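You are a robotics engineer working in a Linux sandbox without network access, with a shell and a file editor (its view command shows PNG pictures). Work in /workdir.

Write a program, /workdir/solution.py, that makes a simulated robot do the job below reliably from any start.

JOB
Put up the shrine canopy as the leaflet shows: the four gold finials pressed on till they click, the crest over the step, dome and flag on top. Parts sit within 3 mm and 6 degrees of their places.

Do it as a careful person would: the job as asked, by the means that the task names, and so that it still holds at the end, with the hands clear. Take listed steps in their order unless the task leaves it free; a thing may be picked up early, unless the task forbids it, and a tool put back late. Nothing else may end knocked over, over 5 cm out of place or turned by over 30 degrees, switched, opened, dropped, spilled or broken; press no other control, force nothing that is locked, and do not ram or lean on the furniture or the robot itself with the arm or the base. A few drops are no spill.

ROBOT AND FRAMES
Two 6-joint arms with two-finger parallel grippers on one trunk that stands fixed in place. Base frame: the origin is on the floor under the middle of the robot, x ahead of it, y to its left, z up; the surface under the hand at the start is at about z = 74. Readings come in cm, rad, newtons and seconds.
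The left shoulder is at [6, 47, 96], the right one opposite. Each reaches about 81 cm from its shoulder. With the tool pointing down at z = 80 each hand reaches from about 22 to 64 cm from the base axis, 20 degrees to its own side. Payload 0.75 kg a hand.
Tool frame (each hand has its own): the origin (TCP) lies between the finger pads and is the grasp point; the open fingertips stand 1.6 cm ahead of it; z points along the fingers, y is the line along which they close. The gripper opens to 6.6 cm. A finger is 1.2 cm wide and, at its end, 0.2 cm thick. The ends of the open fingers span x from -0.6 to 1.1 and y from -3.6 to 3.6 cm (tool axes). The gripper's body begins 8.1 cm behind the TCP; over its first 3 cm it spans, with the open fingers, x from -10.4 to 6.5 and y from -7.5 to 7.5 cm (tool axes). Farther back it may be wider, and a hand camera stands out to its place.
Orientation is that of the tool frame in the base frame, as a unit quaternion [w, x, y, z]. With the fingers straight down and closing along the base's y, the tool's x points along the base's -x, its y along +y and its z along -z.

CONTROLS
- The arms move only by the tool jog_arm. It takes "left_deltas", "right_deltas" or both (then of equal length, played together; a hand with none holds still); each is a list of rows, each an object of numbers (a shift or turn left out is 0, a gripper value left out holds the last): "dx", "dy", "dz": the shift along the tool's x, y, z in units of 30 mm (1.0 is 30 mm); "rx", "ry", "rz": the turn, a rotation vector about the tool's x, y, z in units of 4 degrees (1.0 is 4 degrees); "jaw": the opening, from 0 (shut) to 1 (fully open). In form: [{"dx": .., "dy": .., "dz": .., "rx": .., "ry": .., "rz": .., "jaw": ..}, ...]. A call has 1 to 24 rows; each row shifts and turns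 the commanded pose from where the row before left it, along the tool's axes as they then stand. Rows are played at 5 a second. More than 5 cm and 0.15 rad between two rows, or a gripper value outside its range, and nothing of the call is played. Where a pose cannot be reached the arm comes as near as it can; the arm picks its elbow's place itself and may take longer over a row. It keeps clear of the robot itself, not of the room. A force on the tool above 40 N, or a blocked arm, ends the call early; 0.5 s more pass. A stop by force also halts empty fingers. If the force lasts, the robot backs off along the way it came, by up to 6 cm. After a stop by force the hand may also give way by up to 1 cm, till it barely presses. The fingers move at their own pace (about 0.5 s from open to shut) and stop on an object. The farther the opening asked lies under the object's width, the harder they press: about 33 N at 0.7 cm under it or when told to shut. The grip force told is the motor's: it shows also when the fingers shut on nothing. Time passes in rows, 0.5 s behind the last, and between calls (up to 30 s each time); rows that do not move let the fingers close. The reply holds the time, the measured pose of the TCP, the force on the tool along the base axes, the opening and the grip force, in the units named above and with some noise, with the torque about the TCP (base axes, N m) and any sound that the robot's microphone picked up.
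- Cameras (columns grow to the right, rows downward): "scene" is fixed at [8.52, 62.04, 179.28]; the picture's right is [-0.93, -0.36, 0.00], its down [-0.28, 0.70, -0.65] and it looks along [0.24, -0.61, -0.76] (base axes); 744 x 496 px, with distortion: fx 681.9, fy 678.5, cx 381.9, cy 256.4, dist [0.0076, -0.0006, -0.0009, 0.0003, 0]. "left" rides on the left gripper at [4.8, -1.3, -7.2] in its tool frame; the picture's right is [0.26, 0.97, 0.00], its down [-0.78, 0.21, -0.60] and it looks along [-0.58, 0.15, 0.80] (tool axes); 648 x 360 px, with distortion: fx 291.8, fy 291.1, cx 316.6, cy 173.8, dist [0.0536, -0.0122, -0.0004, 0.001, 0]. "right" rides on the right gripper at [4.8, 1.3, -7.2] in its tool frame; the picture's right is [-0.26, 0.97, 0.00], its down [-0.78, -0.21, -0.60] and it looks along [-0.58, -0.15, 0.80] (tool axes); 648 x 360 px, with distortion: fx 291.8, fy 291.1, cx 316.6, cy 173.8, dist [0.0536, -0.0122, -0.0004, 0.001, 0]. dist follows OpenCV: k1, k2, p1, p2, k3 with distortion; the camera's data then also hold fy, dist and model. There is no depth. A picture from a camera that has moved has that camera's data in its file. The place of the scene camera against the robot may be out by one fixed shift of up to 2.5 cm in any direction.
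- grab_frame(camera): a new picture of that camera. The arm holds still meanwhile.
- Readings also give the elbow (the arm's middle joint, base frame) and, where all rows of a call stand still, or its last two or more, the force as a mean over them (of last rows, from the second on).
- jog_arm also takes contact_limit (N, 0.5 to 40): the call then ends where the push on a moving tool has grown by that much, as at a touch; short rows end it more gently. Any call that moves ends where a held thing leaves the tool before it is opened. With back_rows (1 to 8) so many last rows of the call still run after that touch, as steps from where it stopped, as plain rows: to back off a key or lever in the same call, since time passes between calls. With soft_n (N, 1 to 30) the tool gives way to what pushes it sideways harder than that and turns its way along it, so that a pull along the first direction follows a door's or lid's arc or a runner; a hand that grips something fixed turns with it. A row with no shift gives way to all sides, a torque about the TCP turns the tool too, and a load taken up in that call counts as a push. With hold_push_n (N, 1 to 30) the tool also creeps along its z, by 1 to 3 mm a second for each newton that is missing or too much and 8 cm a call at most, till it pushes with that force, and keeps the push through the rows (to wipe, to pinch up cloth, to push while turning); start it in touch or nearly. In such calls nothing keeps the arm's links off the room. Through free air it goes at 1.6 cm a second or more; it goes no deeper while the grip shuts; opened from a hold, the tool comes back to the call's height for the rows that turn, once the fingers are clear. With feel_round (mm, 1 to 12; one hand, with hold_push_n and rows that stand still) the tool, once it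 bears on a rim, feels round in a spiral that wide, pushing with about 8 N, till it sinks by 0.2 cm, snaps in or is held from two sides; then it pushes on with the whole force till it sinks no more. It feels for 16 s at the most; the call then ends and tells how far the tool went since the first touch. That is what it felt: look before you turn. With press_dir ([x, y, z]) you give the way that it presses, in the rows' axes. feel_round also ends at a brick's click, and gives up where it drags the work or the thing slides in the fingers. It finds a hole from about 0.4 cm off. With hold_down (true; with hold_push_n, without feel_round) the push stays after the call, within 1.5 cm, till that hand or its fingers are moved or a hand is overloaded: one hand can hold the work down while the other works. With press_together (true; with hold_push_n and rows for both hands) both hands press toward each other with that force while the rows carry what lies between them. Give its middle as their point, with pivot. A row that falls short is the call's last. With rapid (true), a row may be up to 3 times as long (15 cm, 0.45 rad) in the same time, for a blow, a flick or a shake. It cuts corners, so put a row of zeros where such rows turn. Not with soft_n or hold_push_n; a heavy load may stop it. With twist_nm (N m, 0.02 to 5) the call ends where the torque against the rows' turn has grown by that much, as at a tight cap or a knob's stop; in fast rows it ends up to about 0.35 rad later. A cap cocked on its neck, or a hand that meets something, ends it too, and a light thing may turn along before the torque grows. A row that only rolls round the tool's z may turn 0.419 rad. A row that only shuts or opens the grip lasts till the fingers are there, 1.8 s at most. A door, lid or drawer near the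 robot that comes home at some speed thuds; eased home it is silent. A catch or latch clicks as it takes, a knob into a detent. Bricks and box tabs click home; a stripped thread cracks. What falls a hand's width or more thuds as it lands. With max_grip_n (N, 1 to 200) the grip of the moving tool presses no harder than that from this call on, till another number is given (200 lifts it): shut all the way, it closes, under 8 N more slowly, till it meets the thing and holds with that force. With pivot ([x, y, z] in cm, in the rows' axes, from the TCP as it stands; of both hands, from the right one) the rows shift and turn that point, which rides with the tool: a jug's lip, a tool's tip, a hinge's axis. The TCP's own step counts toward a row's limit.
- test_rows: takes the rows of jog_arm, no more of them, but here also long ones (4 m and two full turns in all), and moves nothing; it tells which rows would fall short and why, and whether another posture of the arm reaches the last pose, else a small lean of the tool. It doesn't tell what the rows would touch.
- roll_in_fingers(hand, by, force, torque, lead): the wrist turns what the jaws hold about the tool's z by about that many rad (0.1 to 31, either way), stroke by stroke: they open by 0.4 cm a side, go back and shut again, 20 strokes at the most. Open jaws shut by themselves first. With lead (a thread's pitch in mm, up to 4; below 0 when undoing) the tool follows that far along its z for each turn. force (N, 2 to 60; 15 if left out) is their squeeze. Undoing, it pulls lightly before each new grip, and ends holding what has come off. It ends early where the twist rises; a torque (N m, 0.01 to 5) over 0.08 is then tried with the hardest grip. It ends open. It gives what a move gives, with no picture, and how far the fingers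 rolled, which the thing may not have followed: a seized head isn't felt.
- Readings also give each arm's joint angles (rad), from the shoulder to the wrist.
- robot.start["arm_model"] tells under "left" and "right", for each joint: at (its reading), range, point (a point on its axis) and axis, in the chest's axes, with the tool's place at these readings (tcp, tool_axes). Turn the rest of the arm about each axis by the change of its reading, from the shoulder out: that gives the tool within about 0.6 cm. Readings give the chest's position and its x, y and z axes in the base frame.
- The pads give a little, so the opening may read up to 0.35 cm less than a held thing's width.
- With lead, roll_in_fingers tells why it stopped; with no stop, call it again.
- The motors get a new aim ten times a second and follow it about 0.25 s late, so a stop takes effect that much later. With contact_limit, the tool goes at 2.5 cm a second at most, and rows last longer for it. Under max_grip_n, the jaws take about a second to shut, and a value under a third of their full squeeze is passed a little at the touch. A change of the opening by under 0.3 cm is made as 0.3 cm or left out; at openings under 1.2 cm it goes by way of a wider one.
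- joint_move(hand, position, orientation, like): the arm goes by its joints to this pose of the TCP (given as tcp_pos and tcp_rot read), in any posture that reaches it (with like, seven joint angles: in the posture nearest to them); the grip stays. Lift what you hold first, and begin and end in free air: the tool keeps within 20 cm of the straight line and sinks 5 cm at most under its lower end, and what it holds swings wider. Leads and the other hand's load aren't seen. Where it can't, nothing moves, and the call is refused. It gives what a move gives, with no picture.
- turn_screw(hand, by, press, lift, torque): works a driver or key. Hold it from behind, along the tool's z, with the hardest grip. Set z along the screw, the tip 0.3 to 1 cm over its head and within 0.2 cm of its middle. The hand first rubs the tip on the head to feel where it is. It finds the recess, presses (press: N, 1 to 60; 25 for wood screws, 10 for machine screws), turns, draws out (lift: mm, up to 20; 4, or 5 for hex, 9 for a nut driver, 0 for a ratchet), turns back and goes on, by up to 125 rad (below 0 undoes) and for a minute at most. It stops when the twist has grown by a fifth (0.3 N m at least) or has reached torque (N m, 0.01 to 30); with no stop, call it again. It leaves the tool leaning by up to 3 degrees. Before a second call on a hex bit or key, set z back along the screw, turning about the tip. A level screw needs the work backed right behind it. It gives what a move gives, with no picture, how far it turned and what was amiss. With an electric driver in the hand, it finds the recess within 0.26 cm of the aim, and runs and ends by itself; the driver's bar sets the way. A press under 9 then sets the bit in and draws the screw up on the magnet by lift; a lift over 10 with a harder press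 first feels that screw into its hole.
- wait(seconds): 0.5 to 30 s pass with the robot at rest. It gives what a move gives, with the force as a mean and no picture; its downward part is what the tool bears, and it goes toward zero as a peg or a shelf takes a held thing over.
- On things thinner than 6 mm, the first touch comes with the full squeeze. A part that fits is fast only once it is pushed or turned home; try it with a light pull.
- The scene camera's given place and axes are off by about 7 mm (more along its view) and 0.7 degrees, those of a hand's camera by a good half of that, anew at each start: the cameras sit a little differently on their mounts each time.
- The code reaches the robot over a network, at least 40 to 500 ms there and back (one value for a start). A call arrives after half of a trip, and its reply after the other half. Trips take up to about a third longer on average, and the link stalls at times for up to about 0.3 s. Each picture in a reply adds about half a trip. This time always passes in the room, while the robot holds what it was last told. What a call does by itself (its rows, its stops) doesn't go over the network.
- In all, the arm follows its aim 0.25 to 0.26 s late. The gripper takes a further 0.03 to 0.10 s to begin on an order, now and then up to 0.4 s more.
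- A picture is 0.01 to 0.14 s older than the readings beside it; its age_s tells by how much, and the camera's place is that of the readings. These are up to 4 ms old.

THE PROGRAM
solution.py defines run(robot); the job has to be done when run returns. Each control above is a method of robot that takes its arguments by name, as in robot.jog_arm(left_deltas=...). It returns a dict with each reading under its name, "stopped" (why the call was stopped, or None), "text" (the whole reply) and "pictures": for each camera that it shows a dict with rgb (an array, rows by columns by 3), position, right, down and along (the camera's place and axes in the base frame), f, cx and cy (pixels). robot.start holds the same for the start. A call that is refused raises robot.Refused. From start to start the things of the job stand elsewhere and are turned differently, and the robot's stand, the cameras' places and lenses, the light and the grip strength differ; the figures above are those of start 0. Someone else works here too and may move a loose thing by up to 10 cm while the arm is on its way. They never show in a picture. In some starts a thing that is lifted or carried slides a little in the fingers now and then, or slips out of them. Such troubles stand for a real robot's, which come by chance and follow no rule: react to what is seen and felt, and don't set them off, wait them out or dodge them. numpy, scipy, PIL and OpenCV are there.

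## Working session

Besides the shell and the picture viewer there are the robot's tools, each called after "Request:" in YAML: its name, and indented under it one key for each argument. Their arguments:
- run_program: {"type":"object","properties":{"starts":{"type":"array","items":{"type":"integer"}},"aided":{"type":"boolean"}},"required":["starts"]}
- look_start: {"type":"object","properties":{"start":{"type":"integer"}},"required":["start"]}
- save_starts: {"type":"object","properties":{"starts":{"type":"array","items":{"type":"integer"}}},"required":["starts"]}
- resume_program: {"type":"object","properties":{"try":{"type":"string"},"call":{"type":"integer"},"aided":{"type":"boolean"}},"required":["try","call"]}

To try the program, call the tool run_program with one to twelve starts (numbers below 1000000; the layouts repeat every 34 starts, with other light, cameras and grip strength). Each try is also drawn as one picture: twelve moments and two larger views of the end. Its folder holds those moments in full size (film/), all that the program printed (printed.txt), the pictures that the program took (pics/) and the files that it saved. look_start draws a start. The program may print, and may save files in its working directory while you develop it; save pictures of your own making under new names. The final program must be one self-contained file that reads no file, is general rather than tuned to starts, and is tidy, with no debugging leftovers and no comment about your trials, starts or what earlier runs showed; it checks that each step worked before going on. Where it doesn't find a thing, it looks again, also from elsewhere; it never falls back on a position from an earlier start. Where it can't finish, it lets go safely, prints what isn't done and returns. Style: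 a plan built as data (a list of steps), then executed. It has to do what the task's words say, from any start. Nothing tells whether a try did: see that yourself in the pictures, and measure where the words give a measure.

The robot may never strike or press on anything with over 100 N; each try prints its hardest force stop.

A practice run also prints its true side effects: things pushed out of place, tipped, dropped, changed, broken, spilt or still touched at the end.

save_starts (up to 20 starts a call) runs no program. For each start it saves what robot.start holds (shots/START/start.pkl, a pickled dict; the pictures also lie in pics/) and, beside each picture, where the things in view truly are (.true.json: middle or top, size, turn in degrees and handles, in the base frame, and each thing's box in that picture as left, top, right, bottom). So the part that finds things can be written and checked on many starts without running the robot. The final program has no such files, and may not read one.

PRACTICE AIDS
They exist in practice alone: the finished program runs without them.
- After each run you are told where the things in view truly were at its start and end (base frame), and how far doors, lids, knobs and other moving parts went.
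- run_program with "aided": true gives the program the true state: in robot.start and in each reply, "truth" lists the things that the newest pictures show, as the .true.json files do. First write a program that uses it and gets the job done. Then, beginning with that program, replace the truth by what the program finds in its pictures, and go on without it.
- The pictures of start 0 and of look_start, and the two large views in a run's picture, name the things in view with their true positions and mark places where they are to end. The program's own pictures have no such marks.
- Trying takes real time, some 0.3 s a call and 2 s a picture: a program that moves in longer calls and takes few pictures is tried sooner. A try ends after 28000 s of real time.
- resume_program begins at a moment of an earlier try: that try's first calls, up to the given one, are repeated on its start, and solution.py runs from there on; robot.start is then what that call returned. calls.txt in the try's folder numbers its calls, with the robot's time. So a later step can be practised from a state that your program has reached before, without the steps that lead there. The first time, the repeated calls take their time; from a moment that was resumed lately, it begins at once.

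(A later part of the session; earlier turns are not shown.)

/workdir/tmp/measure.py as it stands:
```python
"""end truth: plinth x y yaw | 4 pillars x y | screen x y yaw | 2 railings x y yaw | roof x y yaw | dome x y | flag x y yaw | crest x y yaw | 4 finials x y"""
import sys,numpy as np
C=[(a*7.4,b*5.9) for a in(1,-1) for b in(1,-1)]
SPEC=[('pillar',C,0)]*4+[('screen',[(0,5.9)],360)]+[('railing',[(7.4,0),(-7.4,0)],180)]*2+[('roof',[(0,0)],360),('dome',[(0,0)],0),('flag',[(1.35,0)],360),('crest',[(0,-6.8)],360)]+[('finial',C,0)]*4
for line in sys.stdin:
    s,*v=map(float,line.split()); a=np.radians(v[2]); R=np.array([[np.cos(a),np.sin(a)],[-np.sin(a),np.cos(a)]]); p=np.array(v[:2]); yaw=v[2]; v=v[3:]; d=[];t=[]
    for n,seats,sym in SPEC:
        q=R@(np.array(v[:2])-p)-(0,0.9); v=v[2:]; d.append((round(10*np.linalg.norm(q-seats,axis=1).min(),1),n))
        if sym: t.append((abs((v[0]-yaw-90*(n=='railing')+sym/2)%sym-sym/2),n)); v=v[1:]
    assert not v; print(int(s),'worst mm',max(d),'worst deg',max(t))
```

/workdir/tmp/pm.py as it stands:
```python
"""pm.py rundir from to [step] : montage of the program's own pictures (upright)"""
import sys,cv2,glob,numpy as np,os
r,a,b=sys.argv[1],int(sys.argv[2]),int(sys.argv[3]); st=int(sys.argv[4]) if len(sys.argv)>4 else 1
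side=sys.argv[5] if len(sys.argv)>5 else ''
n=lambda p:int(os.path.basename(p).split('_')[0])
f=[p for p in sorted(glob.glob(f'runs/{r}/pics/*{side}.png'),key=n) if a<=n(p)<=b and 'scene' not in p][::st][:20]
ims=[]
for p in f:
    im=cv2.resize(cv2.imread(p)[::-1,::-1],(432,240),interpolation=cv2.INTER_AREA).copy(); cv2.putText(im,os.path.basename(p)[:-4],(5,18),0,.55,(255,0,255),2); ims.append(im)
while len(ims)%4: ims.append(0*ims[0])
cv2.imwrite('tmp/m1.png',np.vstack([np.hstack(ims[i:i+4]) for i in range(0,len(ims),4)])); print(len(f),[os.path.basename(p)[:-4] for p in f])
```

View /workdir/tmp/m1.png

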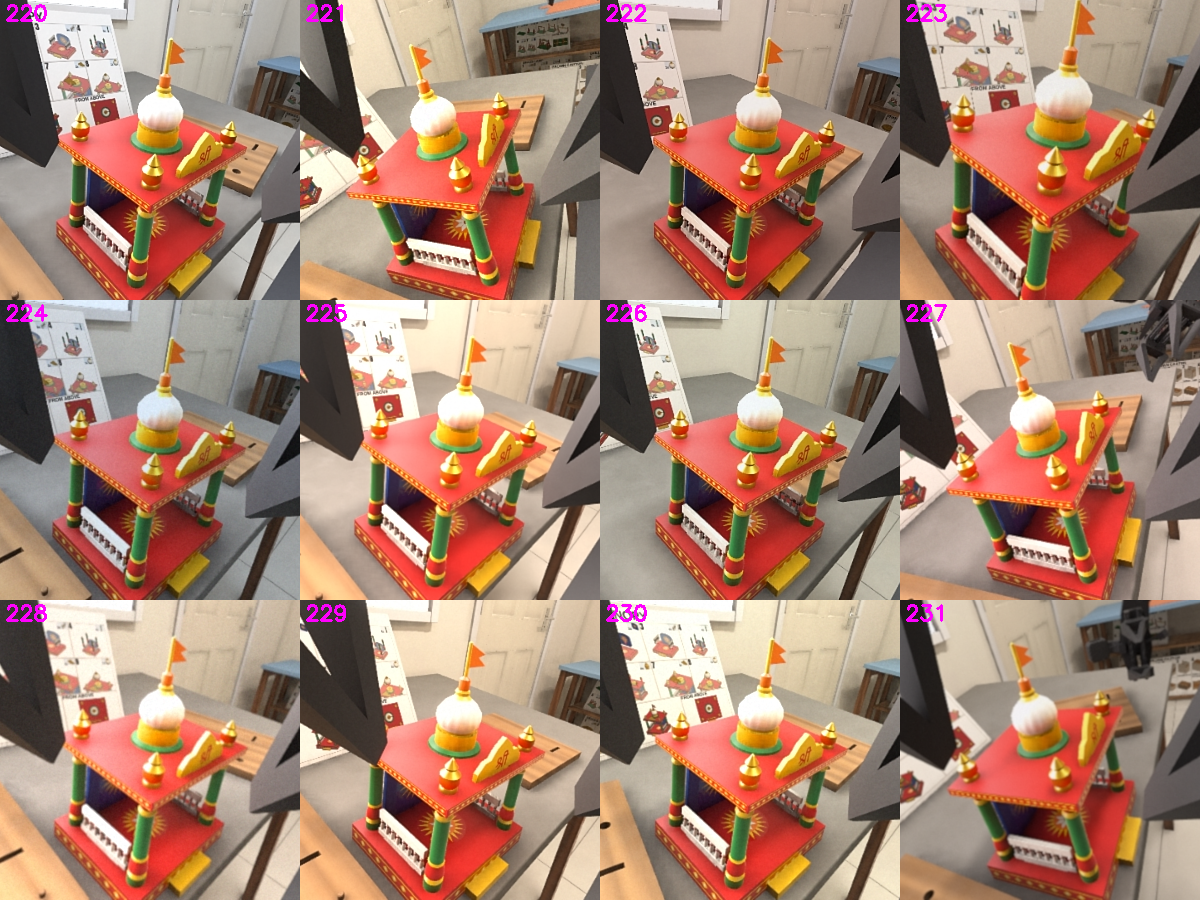

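Request:
run_program:
  starts: [232,233,234,235,236,237,238,239,240,241,242,243]

```text
start 232: the program ran to its end; ended at 1704 s after 1068 calls; force stops 0; side effects: none; picture: runs/052_start232/film.png
truly, at the start (base frame, cm): canopy plinth middle [46.1, -6.7, 75.4], turned -84.0 degrees; pillar middle [47.6, 29.0, 82.4], turned -92.0 degrees; pillar middle [47.4, 23.4, 82.4], turned -92.0 degrees; pillar middle [47.2, 17.8, 82.4], turned -92.0 degrees; pillar middle [47.1, 12.2, 82.4], turned -92.0 degrees; back screen middle [54.3, 20.4, 80.7], turned -92.0 degrees; side railing middle [40.0, 26.8, 77.2], turned -92.0 degrees; side railing middle [39.7, 14.8, 77.2], turned -92.0 degrees; canopy roof middle [48.9, -40.8, 77.7], turned -100.0 degrees; dome middle [42.4, -21.4, 77.1], turned 179.0 degrees; saffron flag middle [36.7, -13.9, 74.4], turned -2.0 degrees; crest middle [33.4, -44.8, 77.6], turned -100.0 degrees; gold finial middle [33.1, 29.4, 77.7], turned -92.0 degrees; gold finial middle [32.9, 23.8, 77.7], turned -92.0 degrees; gold finial middle [32.8, 18.2, 77.7], turned -92.0 degrees; gold finial middle [32.6, 12.6, 77.7], turned -92.0 degrees
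truly, at the end (base frame, cm): canopy plinth middle [32.7, -2.6, 75.4], turned -91.0 degrees; pillar middle [39.4, -10.2, 83.2], turned -104.0 degrees; pillar middle [27.8, 4.8, 83.2], turned -120.0 degrees; pillar middle [39.6, 4.7, 83.2], turned -90.0 degrees; pillar middle [27.6, -10.0, 83.2], turned -118.0 degrees; back screen middle [39.5, -2.8, 81.5], turned -91.0 degrees; side railing middle [33.4, -10.0, 78.0], turned -1.0 degrees; side railing middle [33.6, 4.8, 78.0], turned 179.0 degrees; canopy roof middle [33.6, -2.6, 90.7], turned -90.0 degrees; dome middle [33.6, -2.6, 94.3], turned 170.0 degrees; saffron flag middle [33.6, -4.0, 99.4], turned -92.0 degrees; crest middle [26.9, -2.5, 91.6], turned -90.0 degrees; gold finial middle [39.6, 4.7, 91.7], turned -135.0 degrees; gold finial middle [27.6, -10.0, 91.7], turned -165.0 degrees; gold finial middle [39.4, -10.2, 91.7], turned 14.0 degrees; gold finial middle [27.8, 4.8, 91.7], turned 105.0 degrees
dome: the dome is not where it was
The shrine canopy is up.

start 233: the program ran to its end; ended at 1542 s after 1101 calls; force stops 0; side effects: none; picture: runs/052_start233/film.png
truly, at the start (base frame, cm): canopy plinth middle [55.6, -4.0, 75.4], turned -76.0 degrees; pillar middle [61.0, 33.9, 82.4], turned -90.0 degrees; pillar middle [61.0, 28.3, 82.4], turned -90.0 degrees; pillar middle [61.0, 22.7, 82.4], turned -90.0 degrees; pillar middle [61.0, 17.1, 82.4], turned -90.0 degrees; back screen middle [68.0, 25.5, 80.7], turned -90.0 degrees; side railing middle [53.5, 31.5, 77.2], turned -90.0 degrees; side railing middle [53.5, 19.5, 77.2], turned -90.0 degrees; canopy roof middle [64.5, -30.8, 77.7], turned -84.0 degrees; dome middle [39.8, -34.9, 77.1], turned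 -122.0 degrees; saffron flag middle [54.6, -49.0, 74.4], turned 27.0 degrees; crest middle [50.8, -38.8, 77.6], turned -84.0 degrees; gold finial middle [46.5, 33.9, 77.7], turned -90.0 degrees; gold finial middle [46.5, 28.3, 77.7], turned -90.0 degrees; gold finial middle [46.5, 22.7, 77.7], turned -90.0 degrees; gold finial middle [46.5, 17.1, 77.7], turned -90.0 degrees
truly, at the end (base frame, cm): canopy plinth middle [46.6, -0.4, 75.4], turned -91.0 degrees; pillar middle [53.5, 6.9, 83.2], turned -106.0 degrees; pillar middle [41.5, -7.7, 83.2], turned -135.0 degrees; pillar middle [41.7, 7.1, 83.2], turned -108.0 degrees; pillar middle [53.3, -8.0, 83.2], turned -137.0 degrees; back screen middle [53.4, -0.5, 81.5], turned -91.0 degrees; side railing middle [47.4, -7.8, 78.0], turned 179.0 degrees; side railing middle [47.7, 6.9, 78.0], turned 179.0 degrees; canopy roof middle [47.5, -0.5, 90.7], turned -91.0 degrees; dome middle [47.6, -0.5, 94.3], turned 158.0 degrees; saffron flag middle [47.6, -1.9, 99.4], turned -89.0 degrees; crest middle [40.8, -0.4, 91.6], turned -91.0 degrees; gold finial middle [53.3, -8.0, 91.7], turned 45.0 degrees; gold finial middle [41.5, -7.7, 91.7], turned 136.0 degrees; gold finial middle [53.5, 6.9, 91.7], turned 29.0 degrees; gold finial middle [41.7, 7.0, 91.7], turned -165.0 degrees
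roof: the right arm cannot follow a straight line there
The shrine canopy is up.

start 234: the program ran to its end; ended at 1831 s after 1075 calls; force stops 0; side effects: none; picture: runs/052_start234/film.png
truly, at the start (base frame, cm): canopy plinth middle [49.6, 2.0, 75.4], turned -96.0 degrees; pillar middle [50.1, 41.5, 82.4], turned -78.0 degrees; pillar middle [51.3, 36.0, 82.4], turned -78.0 degrees; pillar middle [52.5, 30.5, 82.4], turned -78.0 degrees; pillar middle [53.6, 25.1, 82.4], turned -78.0 degrees; back screen middle [58.7, 34.7, 80.7], turned -78.0 degrees; side railing middle [43.3, 37.6, 77.2], turned -78.0 degrees; side railing middle [45.8, 25.8, 77.2], turned -78.0 degrees; canopy roof middle [52.0, -26.5, 77.7], turned -90.0 degrees; dome middle [42.3, -45.8, 77.1], turned -162.0 degrees; saffron flag middle [29.4, -36.9, 74.4], turned -152.0 degrees; crest middle [37.5, -33.1, 77.6], turned -90.0 degrees; gold finial middle [35.9, 38.4, 77.7], turned -78.0 degrees; gold finial middle [37.1, 33.0, 77.7], turned -78.0 degrees; gold finial middle [38.3, 27.5, 77.7], turned -78.0 degrees; gold finial middle [39.5, 22.0, 77.7], turned -78.0 degrees
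truly, at the end (base frame, cm): canopy plinth middle [35.8, 0.9, 75.4], turned -88.0 degrees; pillar middle [42.8, -6.3, 83.2], turned -104.0 degrees; pillar middle [30.6, 8.1, 83.2], turned -121.0 degrees; pillar middle [42.4, 8.5, 83.2], turned -88.0 degrees; pillar middle [31.1, -6.7, 83.2], turned -117.0 degrees; back screen middle [42.6, 1.1, 81.5], turned -88.0 degrees; side railing middle [36.9, -6.4, 78.0], turned -179.0 degrees; side railing middle [36.5, 8.3, 78.0], turned -178.0 degrees; canopy roof middle [36.7, 0.9, 90.7], turned -88.0 degrees; dome middle [36.6, 0.9, 94.3], turned -87.0 degrees; saffron flag middle [36.7, -0.4, 99.4], turned -89.0 degrees; crest middle [29.8, 0.6, 91.6], turned -88.0 degrees; gold finial middle [42.4, 8.5, 91.7], turned -73.0 degrees; gold finial middle [30.6, 8.1, 91.7], turned -118.0 degrees; gold finial middle [31.1, -6.7, 91.7], turned -147.0 degrees; gold finial middle [42.8, -6.3, 91.7], turned 16.0 degrees
right railing: the railing is not where it was
The shrine canopy is up.

start 235: the program ran to its end; ended at 1696 s after 1083 calls; force stops 0; side effects: none; picture: runs/052_start235/film.png
truly, at the start (base frame, cm): canopy plinth middle [47.5, -14.9, 75.4], turned -87.0 degrees; pillar middle [50.7, 26.5, 82.4], turned -83.0 degrees; pillar middle [51.5, 20.9, 82.4], turned -83.0 degrees; pillar middle [52.2, 15.3, 82.4], turned -83.0 degrees; pillar middle [52.9, 9.8, 82.4], turned -83.0 degrees; back screen middle [58.8, 19.0, 80.7], turned -83.0 degrees; side railing middle [43.6, 23.1, 77.2], turned -83.0 degrees; side railing middle [45.2, 11.2, 77.2], turned -83.0 degrees; canopy roof middle [53.9, -42.6, 77.7], turned -97.0 degrees; dome middle [30.8, -22.6, 77.1],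 turned 126.0 degrees; saffron flag middle [27.1, -42.0, 74.4], turned 101.0 degrees; crest middle [38.8, -47.4, 77.6], turned -97.0 degrees; gold finial middle [36.4, 24.6, 77.7], turned -83.0 degrees; gold finial middle [37.1, 19.0, 77.7], turned -83.0 degrees; gold finial middle [37.8, 13.5, 77.7], turned -83.0 degrees; gold finial middle [38.5, 7.9, 77.7], turned -83.0 degrees
truly, at the end (base frame, cm): canopy plinth middle [36.7, -7.7, 75.4], turned -90.0 degrees; pillar middle [43.6, -15.0, 83.2], turned -76.0 degrees; pillar middle [43.5, -0.3, 83.2], turned -118.0 degrees; pillar middle [31.8, -15.1, 83.2], turned -75.0 degrees; pillar middle [31.8, -0.4, 83.2], turned -105.0 degrees; back screen middle [43.5, -7.6, 81.5], turned -89.0 degrees; side railing middle [37.7, -15.1, 78.0], turned -180.0 degrees; side railing middle [37.6, -0.3, 78.0], turned 0.0 degrees; canopy roof middle [37.7, -7.8, 90.7], turned -90.0 degrees; dome middle [37.7, -7.8, 94.3], turned 115.0 degrees; saffron flag middle [37.8, -9.2, 99.4], turned -88.0 degrees; crest middle [30.9, -7.8, 91.6], turned -89.0 degrees; gold finial middle [31.8, -15.1, 91.7], turned -105.0 degrees; gold finial middle [43.5, -0.3, 91.7], turned -120.0 degrees; gold finial middle [43.6, -15.0, 91.7], turned -109.0 degrees; gold finial middle [31.8, -0.4, 91.7], turned -75.0 degrees
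The shrine canopy is up.

start 236: the program ran to its end; ended at 1451 s after 1051 calls; force stops 0; side effects: none; picture: runs/052_start236/film.png
truly, at the start (base frame, cm): canopy plinth middle [55.6, -11.7, 75.4], turned -98.0 degrees; pillar middle [55.4, 25.0, 82.4], turned -82.0 degrees; pillar middle [56.1, 19.5, 82.4], turned -82.0 degrees; pillar middle [56.9, 13.9, 82.4], turned -82.0 degrees; pillar middle [57.7, 8.4, 82.4], turned -82.0 degrees; back screen middle [63.5, 17.7, 80.7], turned -82.0 degrees; side railing middle [48.3, 21.6, 77.2], turned -82.0 degrees; side railing middle [49.9, 9.7, 77.2], turned -82.0 degrees; canopy roof middle [53.7, -45.7, 77.7], turned -95.0 degrees; dome middle [37.0, -8.0, 77.1], turned 162.0 degrees; saffron flag middle [56.0, -26.3, 74.4], turned -105.0 degrees; crest middle [38.7, -51.1, 77.6], turned -95.0 degrees; gold finial middle [41.0, 23.0, 77.7], turned -82.0 degrees; gold finial middle [41.8, 17.5, 77.7], turned -82.0 degrees; gold finial middle [42.6, 11.9, 77.7], turned -82.0 degrees; gold finial middle [43.3, 6.4, 77.7], turned -82.0 degrees
truly, at the end (base frame, cm): canopy plinth middle [38.7, -9.3, 75.4], turned -89.0 degrees; pillar middle [45.6, -16.6, 83.2], turned -88.0 degrees; pillar middle [45.4, -1.9, 83.2], turned -118.0 degrees; pillar middle [33.8, -16.8, 83.2], turned -87.0 degrees; pillar middle [33.5, -2.1, 83.2], turned -104.0 degrees; back screen middle [45.5, -9.2, 81.5], turned -89.0 degrees; side railing middle [39.7, -16.8, 78.0], turned -179.0 degrees; side railing middle [39.5, -1.9, 78.0], turned 1.0 degrees; canopy roof middle [39.6, -9.3, 90.7], turned -89.0 degrees; dome middle [39.6, -9.4, 94.3], turned 159.0 degrees; saffron flag middle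 [39.6, -10.8, 99.4], turned -90.0 degrees; crest middle [32.8, -9.5, 91.6], turned -89.0 degrees; gold finial middle [33.8, -16.8, 91.7], turned -134.0 degrees; gold finial middle [45.6, -16.6, 91.7], turned -118.0 degrees; gold finial middle [33.5, -2.1, 91.7], turned -105.0 degrees; gold finial middle [45.4, -1.8, 91.7], turned -58.0 degrees
The shrine canopy is up.

start 237: the program ran to its end; ended at 1685 s after 1061 calls; force stops 0; side effects: none; picture: runs/052_start237/film.png
truly, at the start (base frame, cm): canopy plinth middle [51.1, -0.6, 75.4], turned -84.0 degrees; pillar middle [52.0, 33.8, 82.4], turned -93.0 degrees; pillar middle [51.8, 28.2, 82.4], turned -93.0 degrees; pillar middle [51.5, 22.6, 82.4], turned -93.0 degrees; pillar middle [51.2, 17.0, 82.4], turned -93.0 degrees; back screen middle [58.6, 25.0, 80.7], turned -93.0 degrees; side railing middle [44.4, 31.7, 77.2], turned -93.0 degrees; side railing middle [43.8, 19.8, 77.2], turned -93.0 degrees; canopy roof middle [52.0, -31.5, 77.7], turned -90.0 degrees; dome middle [33.7, -11.2, 76.5], turned 158.0 degrees; saffron flag middle [36.7, -53.9, 74.4], turned 30.0 degrees; crest middle [37.5, -38.1, 77.6], turned -90.0 degrees; gold finial middle [37.6, 34.5, 77.7], turned -93.0 degrees; gold finial middle [37.3, 28.9, 77.7], turned -93.0 degrees; gold finial middle [37.0, 23.3, 77.7], turned -93.0 degrees; gold finial middle [36.7, 17.7, 77.7], turned -93.0 degrees
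truly, at the end (base frame, cm): canopy plinth middle [35.5, 0.3, 75.4], turned -90.0 degrees; pillar middle [42.3, 7.6, 83.2], turned -134.0 degrees; pillar middle [42.2, -7.2, 83.2], turned -152.0 degrees; pillar middle [30.5, -7.2, 83.2], turned -118.0 degrees; pillar middle [30.5, 7.7, 83.2], turned -118.0 degrees; back screen middle [42.2, 0.3, 81.5], turned -91.0 degrees; side railing middle [36.3, -7.1, 78.0], turned 0.0 degrees; side railing middle [36.4, 7.6, 78.0], turned 180.0 degrees; canopy roof middle [36.4, 0.2, 90.7], turned -90.0 degrees; dome middle [36.5, 0.3, 94.3], turned 147.0 degrees; saffron flag middle [36.6, -1.1, 99.4], turned -89.0 degrees; crest middle [29.6, 0.2, 91.6], turned -90.0 degrees; gold finial middle [42.2, -7.2, 91.7], turned -15.0 degrees; gold finial middle [42.3, 7.6, 91.7], turned -121.0 degrees; gold finial middle [30.5, 7.7, 91.7], turned -122.0 degrees; gold finial middle [30.5, -7.2, 91.7], turned -74.0 degrees
The shrine canopy is up.

start 238: the program ran to its end; ended at 2191 s after 1656 calls; force stops 0; side effects: none; picture: runs/052_start238/film.png
truly, at the start (base frame, cm): canopy plinth middle [39.4, -24.2, 75.4], turned -95.0 degrees; pillar middle [44.7, 16.5, 82.4], turned -77.0 degrees; pillar middle [45.9, 11.1, 82.4], turned -77.0 degrees; pillar middle [47.2, 5.6, 82.4], turned -77.0 degrees; pillar middle [48.5, 0.2, 82.4], turned -77.0 degrees; back screen middle [53.4, 9.9, 80.7], turned -77.0 degrees; side railing middle [37.9, 12.5, 77.2], turned -77.0 degrees; side railing middle [40.6, 0.8, 77.2], turned -77.0 degrees; canopy roof middle [49.4, -51.6, 77.7], turned -94.0 degrees; dome middle [58.7, -28.1, 77.1], turned -80.0 degrees; saffron flag middle [24.1, -63.6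, 74.4], turned 11.0 degrees; crest middle [34.6, -57.3, 77.6], turned -94.0 degrees; gold finial middle [30.5, 13.2, 77.7], turned -77.0 degrees; gold finial middle [31.8, 7.8, 77.7], turned -77.0 degrees; gold finial middle [33.1, 2.3, 77.7], turned -77.0 degrees; gold finial middle [34.3, -3.1, 77.7], turned -77.0 degrees
truly, at the end (base frame, cm): canopy plinth middle [32.7, -19.8, 75.4], turned -90.0 degrees; pillar middle [27.7, -12.4, 83.2], turned -90.0 degrees; pillar middle [27.7, -27.1, 83.2], turned 135.0 degrees; pillar middle [39.5, -12.4, 83.2], turned -61.0 degrees; pillar middle [39.5, -27.1, 83.2], turned -59.0 degrees; back screen middle [39.5, -19.7, 81.5], turned -90.0 degrees; side railing middle [33.5, -12.4, 78.0], turned 180.0 degrees; side railing middle [33.6, -27.2, 78.0], turned -180.0 degrees; canopy roof middle [33.6, -19.8, 90.7], turned -90.0 degrees; dome middle [33.6, -19.8, 94.3], turned 102.0 degrees; saffron flag middle [33.6, -21.1, 99.4], turned -88.0 degrees; crest middle [26.7, -19.8, 91.6], turned -89.0 degrees; gold finial middle [27.7, -12.4, 91.7], turned -90.0 degrees; gold finial middle [39.5, -12.4, 91.7], turned -105.0 degrees; gold finial middle [39.5, -27.1, 91.7], turned -106.0 degrees; gold finial middle [27.7, -27.1, 91.7], turned -165.0 degrees
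back screen: the screen does not go in
back screen: the screen does not go in
back screen: the plinth is not where it was
right railing: the railing has shifted in the fingers
dome: stopped in row 7 (right hand): the held thing left the tool; the commanded pose is now the measured one
The shrine canopy is up.

start 239: the program ran to its end; ended at 1334 s after 951 calls; force stops 0; side effects: none; picture: runs/052_start239/film.png
truly, at the start (base frame, cm): canopy plinth middle [55.8, -10.6, 75.4], turned -65.0 degrees; pillar middle [55.9, 31.0, 82.4], turned -89.0 degrees; pillar middle [56.0, 25.4, 82.4], turned -89.0 degrees; pillar middle [56.1, 19.8, 82.4], turned -89.0 degrees; pillar middle [56.2, 14.2, 82.4], turned -89.0 degrees; back screen middle [63.0, 22.7, 80.7], turned -89.0 degrees; side railing middle [48.5, 28.5, 77.2], turned -89.0 degrees; side railing middle [48.6, 16.5, 77.2], turned -89.0 degrees; canopy roof middle [59.0, -38.7, 77.7], turned -84.0 degrees; dome middle [43.7, -32.2, 77.9], turned -84.0 degrees; saffron flag middle [33.1, -31.3, 74.5], turned -99.0 degrees; crest middle [45.2, -46.8, 77.6], turned -84.0 degrees; gold finial middle [41.4, 30.8, 77.7], turned -89.0 degrees; gold finial middle [41.5, 25.2, 77.7], turned -89.0 degrees; gold finial middle [41.6, 19.6, 77.7], turned -89.0 degrees; gold finial middle [41.7, 14.0, 77.7], turned -89.0 degrees
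truly, at the end (base frame, cm): canopy plinth middle [40.9, -0.9, 75.4], turned -90.0 degrees; pillar middle [47.8, 6.5, 83.2], turned -120.0 degrees; pillar middle [35.9, -8.2, 83.2], turned -120.0 degrees; pillar middle [36.0, 6.6, 83.2], turned -118.0 degrees; pillar middle [47.7, -8.3, 83.2], turned -149.0 degrees; back screen middle [47.8, -0.9, 81.5], turned -90.0 degrees; side railing middle [41.8, -8.3, 78.0], turned 0.0 degrees; side railing middle [41.8, 6.5, 78.0], turned 179.0 degrees; canopy roof middle [41.9, -0.8, 90.7], turned -90.0 degrees; dome middle [41.9, -0.8, 94.3], turned -34.0 degrees; saffron flag middle [41.9, -2.2, 99.4], turned -90.0 degrees; crest middle [35.1, -0.9, 91.6], turned -90.0 degrees; gold finial middle [47.7, -8.3, 91.7], turned 75.0 degrees; gold finial middle [36.0, 6.6, 91.7], turned -120.0 degrees; gold finial middle [47.8, 6.5, 91.7], turned -77.0 degrees; gold finial middle [35.9, -8.2, 91.7], turned -45.0 degrees
The shrine canopy is up.

start 240: the program ran to its end; ended at 1527 s after 1062 calls; force stops 0; side effects: none; picture: runs/052_start240/film.png
truly, at the start (base frame, cm): canopy plinth middle [50.5, -2.7, 75.4], turned -93.0 degrees; pillar middle [56.8, 34.5, 82.4], turned -92.0 degrees; pillar middle [56.5, 28.9, 82.4], turned -92.0 degrees; pillar middle [56.3, 23.3, 82.4], turned -92.0 degrees; pillar middle [56.1, 17.7, 82.4], turned -92.0 degrees; back screen middle [63.4, 25.8, 80.7], turned -92.0 degrees; side railing middle [49.2, 32.4, 77.2], turned -92.0 degrees; side railing middle [48.7, 20.5, 77.2], turned -92.0 degrees; canopy roof middle [58.5, -33.1, 77.7], turned -98.0 degrees; dome middle [31.9, -24.7, 76.5], turned -171.0 degrees; saffron flag middle [34.3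, -11.2, 74.4], turned -55.0 degrees; crest middle [43.2, -37.6, 77.6], turned -98.0 degrees; gold finial middle [42.3, 35.1, 77.7], turned -92.0 degrees; gold finial middle [42.1, 29.6, 77.7], turned -92.0 degrees; gold finial middle [41.8, 24.0, 77.7], turned -92.0 degrees; gold finial middle [41.6, 18.4, 77.7], turned -92.0 degrees
truly, at the end (base frame, cm): canopy plinth middle [41.5, 0.5, 75.4], turned -91.0 degrees; pillar middle [48.4, 7.8, 83.2], turned -106.0 degrees; pillar middle [36.4, -6.8, 83.2], turned -134.0 degrees; pillar middle [36.6, 7.9, 83.2], turned -120.0 degrees; pillar middle [48.3, -7.0, 83.2], turned -164.0 degrees; back screen middle [48.3, 0.5, 81.5], turned -91.0 degrees; side railing middle [42.3, -6.9, 78.0], turned -1.0 degrees; side railing middle [42.5, 7.9, 78.0], turned 179.0 degrees; canopy roof middle [42.4, 0.5, 90.7], turned -91.0 degrees; dome middle [42.4, 0.5, 94.3], turned -6.0 degrees; saffron flag middle [42.4, -0.9, 99.4], turned -89.0 degrees; crest middle [35.6, 0.5, 91.6], turned -90.0 degrees; gold finial middle [48.3, -6.9, 91.7], turned 46.0 degrees; gold finial middle [36.4, -6.8, 91.7], turned -32.0 degrees; gold finial middle [36.6, 7.9, 91.7], turned -107.0 degrees; gold finial middle [48.4, 7.8, 91.7], turned -106.0 degrees
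The shrine canopy is up.

start 241: the program ran to its end; ended at 1630 s after 1122 calls; force stops 0; side effects: none; picture: runs/052_start241/film.png
truly, at the start (base frame, cm): canopy plinth middle [56.3, -21.6, 75.4], turned -80.0 degrees; pillar middle [55.7, 17.9, 82.4], turned -87.0 degrees; pillar middle [56.0, 12.3, 82.4], turned -87.0 degrees; pillar middle [56.3, 6.7, 82.4], turned -87.0 degrees; pillar middle [56.6, 1.1, 82.4], turned -87.0 degrees; back screen middle [63.2, 9.8, 80.7], turned -87.0 degrees; side railing middle [48.4, 15.1, 77.2], turned -87.0 degrees; side railing middle [49.0, 3.1, 77.2], turned -87.0 degrees; canopy roof middle [57.6, -49.0, 77.7], turned -90.0 degrees; dome middle [35.0, -44.7, 77.1], turned -135.0 degrees; saffron flag middle [39.7, -12.7, 74.4], turned 99.0 degrees; crest middle [43.1, -55.7, 77.6], turned -90.0 degrees; gold finial middle [41.3, 17.1, 77.7], turned -87.0 degrees; gold finial middle [41.6, 11.5, 77.7], turned -87.0 degrees; gold finial middle [41.9, 5.9, 77.7], turned -87.0 degrees; gold finial middle [42.1, 0.3, 77.7], turned -87.0 degrees
truly, at the end (base frame, cm): canopy plinth middle [40.5, -14.9, 75.4], turned -91.0 degrees; pillar middle [35.5, -22.3, 83.2], turned 59.0 degrees; pillar middle [47.4, -7.6, 83.2], turned -152.0 degrees; pillar middle [35.6, -7.5, 83.2], turned -107.0 degrees; pillar middle [47.3, -22.4, 83.2], turned 164.0 degrees; back screen middle [47.3, -15.1, 81.5], turned -91.0 degrees; side railing middle [41.3, -22.4, 78.0], turned 179.0 degrees; side railing middle [41.6, -7.6, 78.0], turned 179.0 degrees; canopy roof middle [41.5, -15.0, 90.7], turned -91.0 degrees; dome middle [41.4, -15.1, 94.3], turned -98.0 degrees; saffron flag middle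 [41.4, -16.4, 99.4], turned -89.0 degrees; crest middle [34.6, -15.0, 91.6], turned -91.0 degrees; gold finial middle [47.4, -7.6, 91.7], turned 13.0 degrees; gold finial middle [35.5, -22.3, 91.7], turned 135.0 degrees; gold finial middle [47.3, -22.4, 91.7], turned -75.0 degrees; gold finial middle [35.6, -7.5, 91.7], turned -76.0 degrees
The shrine canopy is up.

start 242: the program ran to its end; ended at 1426 s after 1003 calls; force stops 0; side effects: none; picture: runs/052_start242/film.png
truly, at the start (base frame, cm): canopy plinth middle [55.7, -0.9, 75.4], turned -102.0 degrees; pillar middle [54.2, 36.3, 82.4], turned -77.0 degrees; pillar middle [55.4, 30.9, 82.4], turned -77.0 degrees; pillar middle [56.6, 25.4, 82.4], turned -77.0 degrees; pillar middle [57.8, 19.9, 82.4], turned -77.0 degrees; back screen middle [62.8, 29.7, 80.7], turned -77.0 degrees; side railing middle [47.4, 32.4, 77.2], turned -77.0 degrees; side railing middle [50.0, 20.6, 77.2], turned -77.0 degrees; canopy roof middle [56.0, -33.5, 77.7], turned -95.0 degrees; dome middle [38.8, -6.9, 77.1], turned -20.0 degrees; saffron flag middle [71.5, -15.9, 74.4], turned 82.0 degrees; crest middle [41.0, -39.0, 77.6], turned -95.0 degrees; gold finial middle [40.0, 33.2, 77.7], turned -77.0 degrees; gold finial middle [41.2, 27.7, 77.7], turned -77.0 degrees; gold finial middle [42.5, 22.2, 77.7], turned -77.0 degrees; gold finial middle [43.7, 16.8, 77.7], turned -77.0 degrees
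truly, at the end (base frame, cm): canopy plinth middle [40.0, 0.4, 75.4], turned -90.0 degrees; pillar middle [46.8, 7.8, 83.2], turned -120.0 degrees; pillar middle [35.0, -7.0, 83.2], turned -133.0 degrees; pillar middle [35.0, 7.9, 83.2], turned -110.0 degrees; pillar middle [46.7, -7.0, 83.2], turned -168.0 degrees; back screen middle [46.7, 0.4, 81.5], turned -90.0 degrees; side railing middle [40.9, -7.0, 78.0], turned 0.0 degrees; side railing middle [40.9, 7.8, 78.0], turned 180.0 degrees; canopy roof middle [40.9, 0.4, 90.7], turned -90.0 degrees; dome middle [40.9, 0.4, 94.3], turned 67.0 degrees; saffron flag middle [40.9, -1.1, 99.4], turned -90.0 degrees; crest middle [34.1, 0.4, 91.6], turned -90.0 degrees; gold finial middle [46.7, -7.0, 91.7], turned 45.0 degrees; gold finial middle [35.0, 7.9, 91.7], turned -91.0 degrees; gold finial middle [46.8, 7.8, 91.7], turned -61.0 degrees; gold finial middle [35.0, -7.0, 91.7], turned -45.0 degrees
get the dome out of the way: stopped in row 4 (right hand): the held thing left the tool; the commanded pose is now the measured one
The shrine canopy is up.

start 243: the program ran to its end; ended at 1444 s after 1032 calls; force stops 1, the hardest at 47 N; side effects: none; picture: runs/052_start243/film.png
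truly, at the start (base frame, cm): canopy plinth middle [46.1, -14.8, 75.4], turned -76.0 degrees; pillar middle [47.5, 23.7, 82.4], turned -88.0 degrees; pillar middle [47.7, 18.1, 82.4], turned -88.0 degrees; pillar middle [47.9, 12.5, 82.4], turned -88.0 degrees; pillar middle [48.1, 6.9, 82.4], turned -88.0 degrees; back screen middle [54.8, 15.6, 80.7], turned -88.0 degrees; side railing middle [40.1, 21.1, 77.2], turned -88.0 degrees; side railing middle [40.5, 9.1, 77.2], turned -88.0 degrees; canopy roof middle [49.2, -43.6, 77.7], turned -84.0 degrees; dome middle [28.8, -15.7, 77.1], turned 20.0 degrees; saffron flag middle [28.2, -49.0, 74.4], turned 50.0 degrees; crest middle [35.5, -51.8, 77.6], turned -84.0 degrees; gold finial middle [33.0, 23.2, 77.7], turned -88.0 degrees; gold finial middle [33.2, 17.6, 77.7], turned -88.0 degrees; gold finial middle [33.4, 12.0, 77.7], turned -88.0 degrees; gold finial middle [33.6, 6.4, 77.7], turned -88.0 degrees
truly, at the end (base frame, cm): canopy plinth middle [32.3, -9.1, 75.4], turned -92.0 degrees; pillar middle [39.3, -1.8, 83.2], turned -122.0 degrees; pillar middle [27.1, -16.4, 83.2], turned -153.0 degrees; pillar middle [27.4, -1.6, 83.2], turned -108.0 degrees; pillar middle [38.9, -16.7, 83.2], turned 140.0 degrees; back screen middle [39.1, -9.3, 81.5], turned -92.0 degrees; side railing middle [33.4, -1.7, 78.0], turned -2.0 degrees; side railing middle [33.0, -16.5, 78.0], turned 179.0 degrees; canopy roof middle [33.2, -9.1, 90.7], turned -91.0 degrees; dome middle [33.2, -9.1, 94.3], turned 20.0 degrees; saffron flag middle [33.3, -10.5, 99.4], turned -89.0 degrees; crest middle [26.4, -9.0, 91.6], turned -91.0 degrees; gold finial middle [38.9, -16.6, 91.7], turned 29.0 degrees; gold finial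 middle [27.1, -16.4, 91.7], turned -105.0 degrees; gold finial middle [39.3, -1.8, 91.7], turned -119.0 degrees; gold finial middle [27.4, -1.6, 91.7], turned 59.0 degrees
flag: stopped in row 5 (right hand): the force on the tool passed its limit at 47 N (the readings are from after the stop); the commanded pose is now the measured one
The shrine canopy is up.
```

```bash
cd /workdir && python3 tmp/measure.py <<'E' | sed 's/np.float64//g'
232 32.7 -2.6 -91 39.4 -10.2 27.8 4.8 39.6 4.7 27.6 -10 39.5 -2.8 -91 33.4 -10 -1 33.6 4.8 179 33.6 -2.6 -90 33.6 -2.6 33.6 -4 -92 26.9 -2.5 -90 39.6 4.7 27.6 -10 39.4 -10.2 27.8 4.8
233 46.6 -0.4 -91 53.5 6.9 41.5 -7.7 41.7 7.1 53.3 -8 53.4 -0.5 -91 47.4 -7.8 179 47.7 6.9 179 47.5 -0.5 -91 47.6 -0.5 47.6 -1.9 -89 40.8 -0.4 -91 53.3 -8 41.5 -7.7 53.5 6.9 41.7 7
234 35.8 0.9 -88 42.8 -6.3 30.6 8.1 42.4 8.5 31.1 -6.7 42.6 1.1 -88 36.9 -6.4 -179 36.5 8.3 -178 36.7 0.9 -88 36.6 0.9 36.7 -0.4 -89 29.8 0.6 -88 42.4 8.5 30.6 8.1 31.1 -6.7 42.8 -6.3
235 36.7 -7.7 -90 43.6 -15 43.5 -0.3 31.8 -15.1 31.8 -0.4 43.5 -7.6 -89 37.7 -15.1 -180 37.6 -0.3 0 37.7 -7.8 -90 37.7 -7.8 37.8 -9.2 -88 30.9 -7.8 -89 31.8 -15.1 43.5 -0.3 43.6 -15 31.8 -0.4
236 38.7 -9.3 -89 45.6 -16.6 45.4 -1.9 33.8 -16.8 33.5 -2.1 45.5 -9.2 -89 39.7 -16.8 -179 39.5 -1.9 1 39.6 -9.3 -89 39.6 -9.4 39.6 -10.8 -90 32.8 -9.5 -89 33.8 -16.8 45.6 -16.6 33.5 -2.1 45.4 -1.8
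237 35.5 0.3 -90 42.3 7.6 42.2 -7.2 30.5 -7.2 30.5 7.7 42.2 0.3 -91 36.3 -7.1 0 36.4 7.6 180 36.4 0.2 -90 36.5 0.3 36.6 -1.1 -89 29.6 0.2 -90 42.2 -7.2 42.3 7.6 30.5 7.7 30.5 -7.2
238 32.7 -19.8 -90 27.7 -12.4 27.7 -27.1 39.5 -12.4 39.5 -27.1 39.5 -19.7 -90 33.5 -12.4 180 33.6 -27.2 -180 33.6 -19.8 -90 33.6 -19.8 33.6 -21.1 -88 26.7 -19.8 -89 27.7 -12.4 39.5 -12.4 39.5 -27.1 27.7 -27.1
239 40.9 -0.9 -90 47.8 6.5 35.9 -8.2 36 6.6 47.7 -8.3 47.8 -0.9 -90 41.8 -8.3 0 41.8 6.5 179 41.9 -0.8 -90 41.9 -0.8 41.9 -2.2 -90 35.1 -0.9 -90 47.7 -8.3 36 6.6 47.8 6.5 35.9 -8.2
240 41.5 0.5 -91 48.4 7.8 36.4 -6.8 36.6 7.9 48.3 -7 48.3 0.5 -91 42.3 -6.9 -1 42.5 7.9 179 42.4 0.5 -91 42.4 0.5 42.4 -0.9 -89 35.6 0.5 -90 48.3 -6.9 36.4 -6.8 36.6 7.9 48.4 7.8
241 40.5 -14.9 -91 35.5 -22.3 47.4 -7.6 35.6 -7.5 47.3 -22.4 47.3 -15.1 -91 41.3 -22.4 179 41.6 -7.6 179 41.5 -15 -91 41.4 -15.1 41.4 -16.4 -89 34.6 -15 -91 47.4 -7.6 35.5 -22.3 47.3 -22.4 35.6 -7.5
242 40 0.4 -90 46.8 7.8 35 -7 35 7.9 46.7 -7 46.7 0.4 -90 40.9 -7 0 40.9 7.8 180 40.9 0.4 -90 40.9 0.4 40.9 -1.1 -90 34.1 0.4 -90 46.7 -7 35 7.9 46.8 7.8 35 -7
243 32.3 -9.1 -92 39.3 -1.8 27.1 -16.4 27.4 -1.6 38.9 -16.7 39.1 -9.3 -92 33.4 -1.7 -2 33 -16.5 179 33.2 -9.1 -91 33.2 -9.1 33.3 -10.5 -89 26.4 -9 -91 38.9 -16.6 27.1 -16.4 39.3 -1.8 27.4 -1.6
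E
grep -n -v -E "^[0-9]+ [0-9.]+ s (grab_frame|jog_arm|joint_move|wait)$" runs/052_start243/calls.txt | head; sed -n '925,1000p' runs/052_start243/calls.txt | awk '{printf "%s:%s:%s ", $1,$2,substr($4,1,3)}'; echo; python3 tmp/pm.py 052_start243 960 1050 2
```

```text
232 worst mm ((1.3), 'railing') worst deg (1.0, 'roof')
233 worst mm ((1.8), 'flag') worst deg (2.0, 'flag')
234 worst mm ((1.4), 'crest') worst deg (1.0, 'railing')
235 worst mm ((2.5), 'flag') worst deg (2.0, 'flag')
236 worst mm ((1.7), 'flag') worst deg (1.0, 'flag')
237 worst mm ((2.1), 'flag') worst deg (1.0, 'screen')
238 worst mm ((1.0), 'screen') worst deg (2.0, 'flag')
239 worst mm ((1.4), 'roof') worst deg (1.0, 'railing')
240 worst mm ((1.8), 'finial') worst deg (2.0, 'flag')
241 worst mm ((2.0), 'crest') worst deg (2.0, 'flag')
242 worst mm ((1.5), 'flag') worst deg (0.0, 'screen')
243 worst mm ((1.8), 'pillar') worst deg (3.0, 'flag')
925:1286.8:joi 926:1288.6:joi 927:1290.3:joi 928:1291.5:wai 929:1292.8:jog 930:1297.8:jog 931:1302.8:jog 932:1304.5:joi 933:1305.8:joi 934:1307.0:joi 935:1308.3:joi 936:1309.6:joi 937:1310.7:wai 938:1310.9:gra 939:1312.3:jog 940:1314.0:jog 941:1315.0:jog 942:1315.2:gra 943:1317.5:jog 944:1319.6:jog 945:1321.0:jog 946:1323.5:joi 947:1325.0:joi 948:1326.4:joi 949:1327.9:joi 950:1329.0:wai 951:1329.2:gra 952:1331.0:jog 953:1331.2:gra 954:1332.8:jog 955:1333.8:jog 956:1335.1:jog 957:1336.7:jog 958:1338.8:jog 959:1338.9:gra 960:1340.9:joi 961:1342.6:joi 962:1344.0:joi 963:1345.2:joi 964:1346.8:joi 965:1347.9:wai 966:1348.0:gra 967:1350.6:joi 968:1352.0:joi 969:1353.1:wai 970:1353.3:gra 971:1356.3:gra 972:1358.3:jog 973:1358.5:gra 974:1358.8:gra 975:1360.2:jog 976:1361.5:jog 977:1362.8:jog 978:1364.2:jog 979:1364.4:gra 980:1364.7:gra 981:1366.6:jog 982:1366.7:gra 983:1367.0:gra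 984:1368.6:jog 985:1368.8:gra 986:1369.2:gra 987:1371.6:jog 988:1371.7:gra 989:1372.0:gra 990:1374.6:jog 991:1374.8:gra 992:1375.1:gra 993:1376.5:jog 994:1377.7:jog 995:1380.0:jog 996:1380.1:gra 997:1380.4:gra 998:1382.0:joi 999:1383.4:joi 1000:1384.5:wai 
14 ['961_right', '967_left', '970_left', '975_left', '978_left', '983_left', '1001_right', '1013_right', '1028_right', '1033_left', '1036_left', '1042_left', '1045_left', '1048_left']
```

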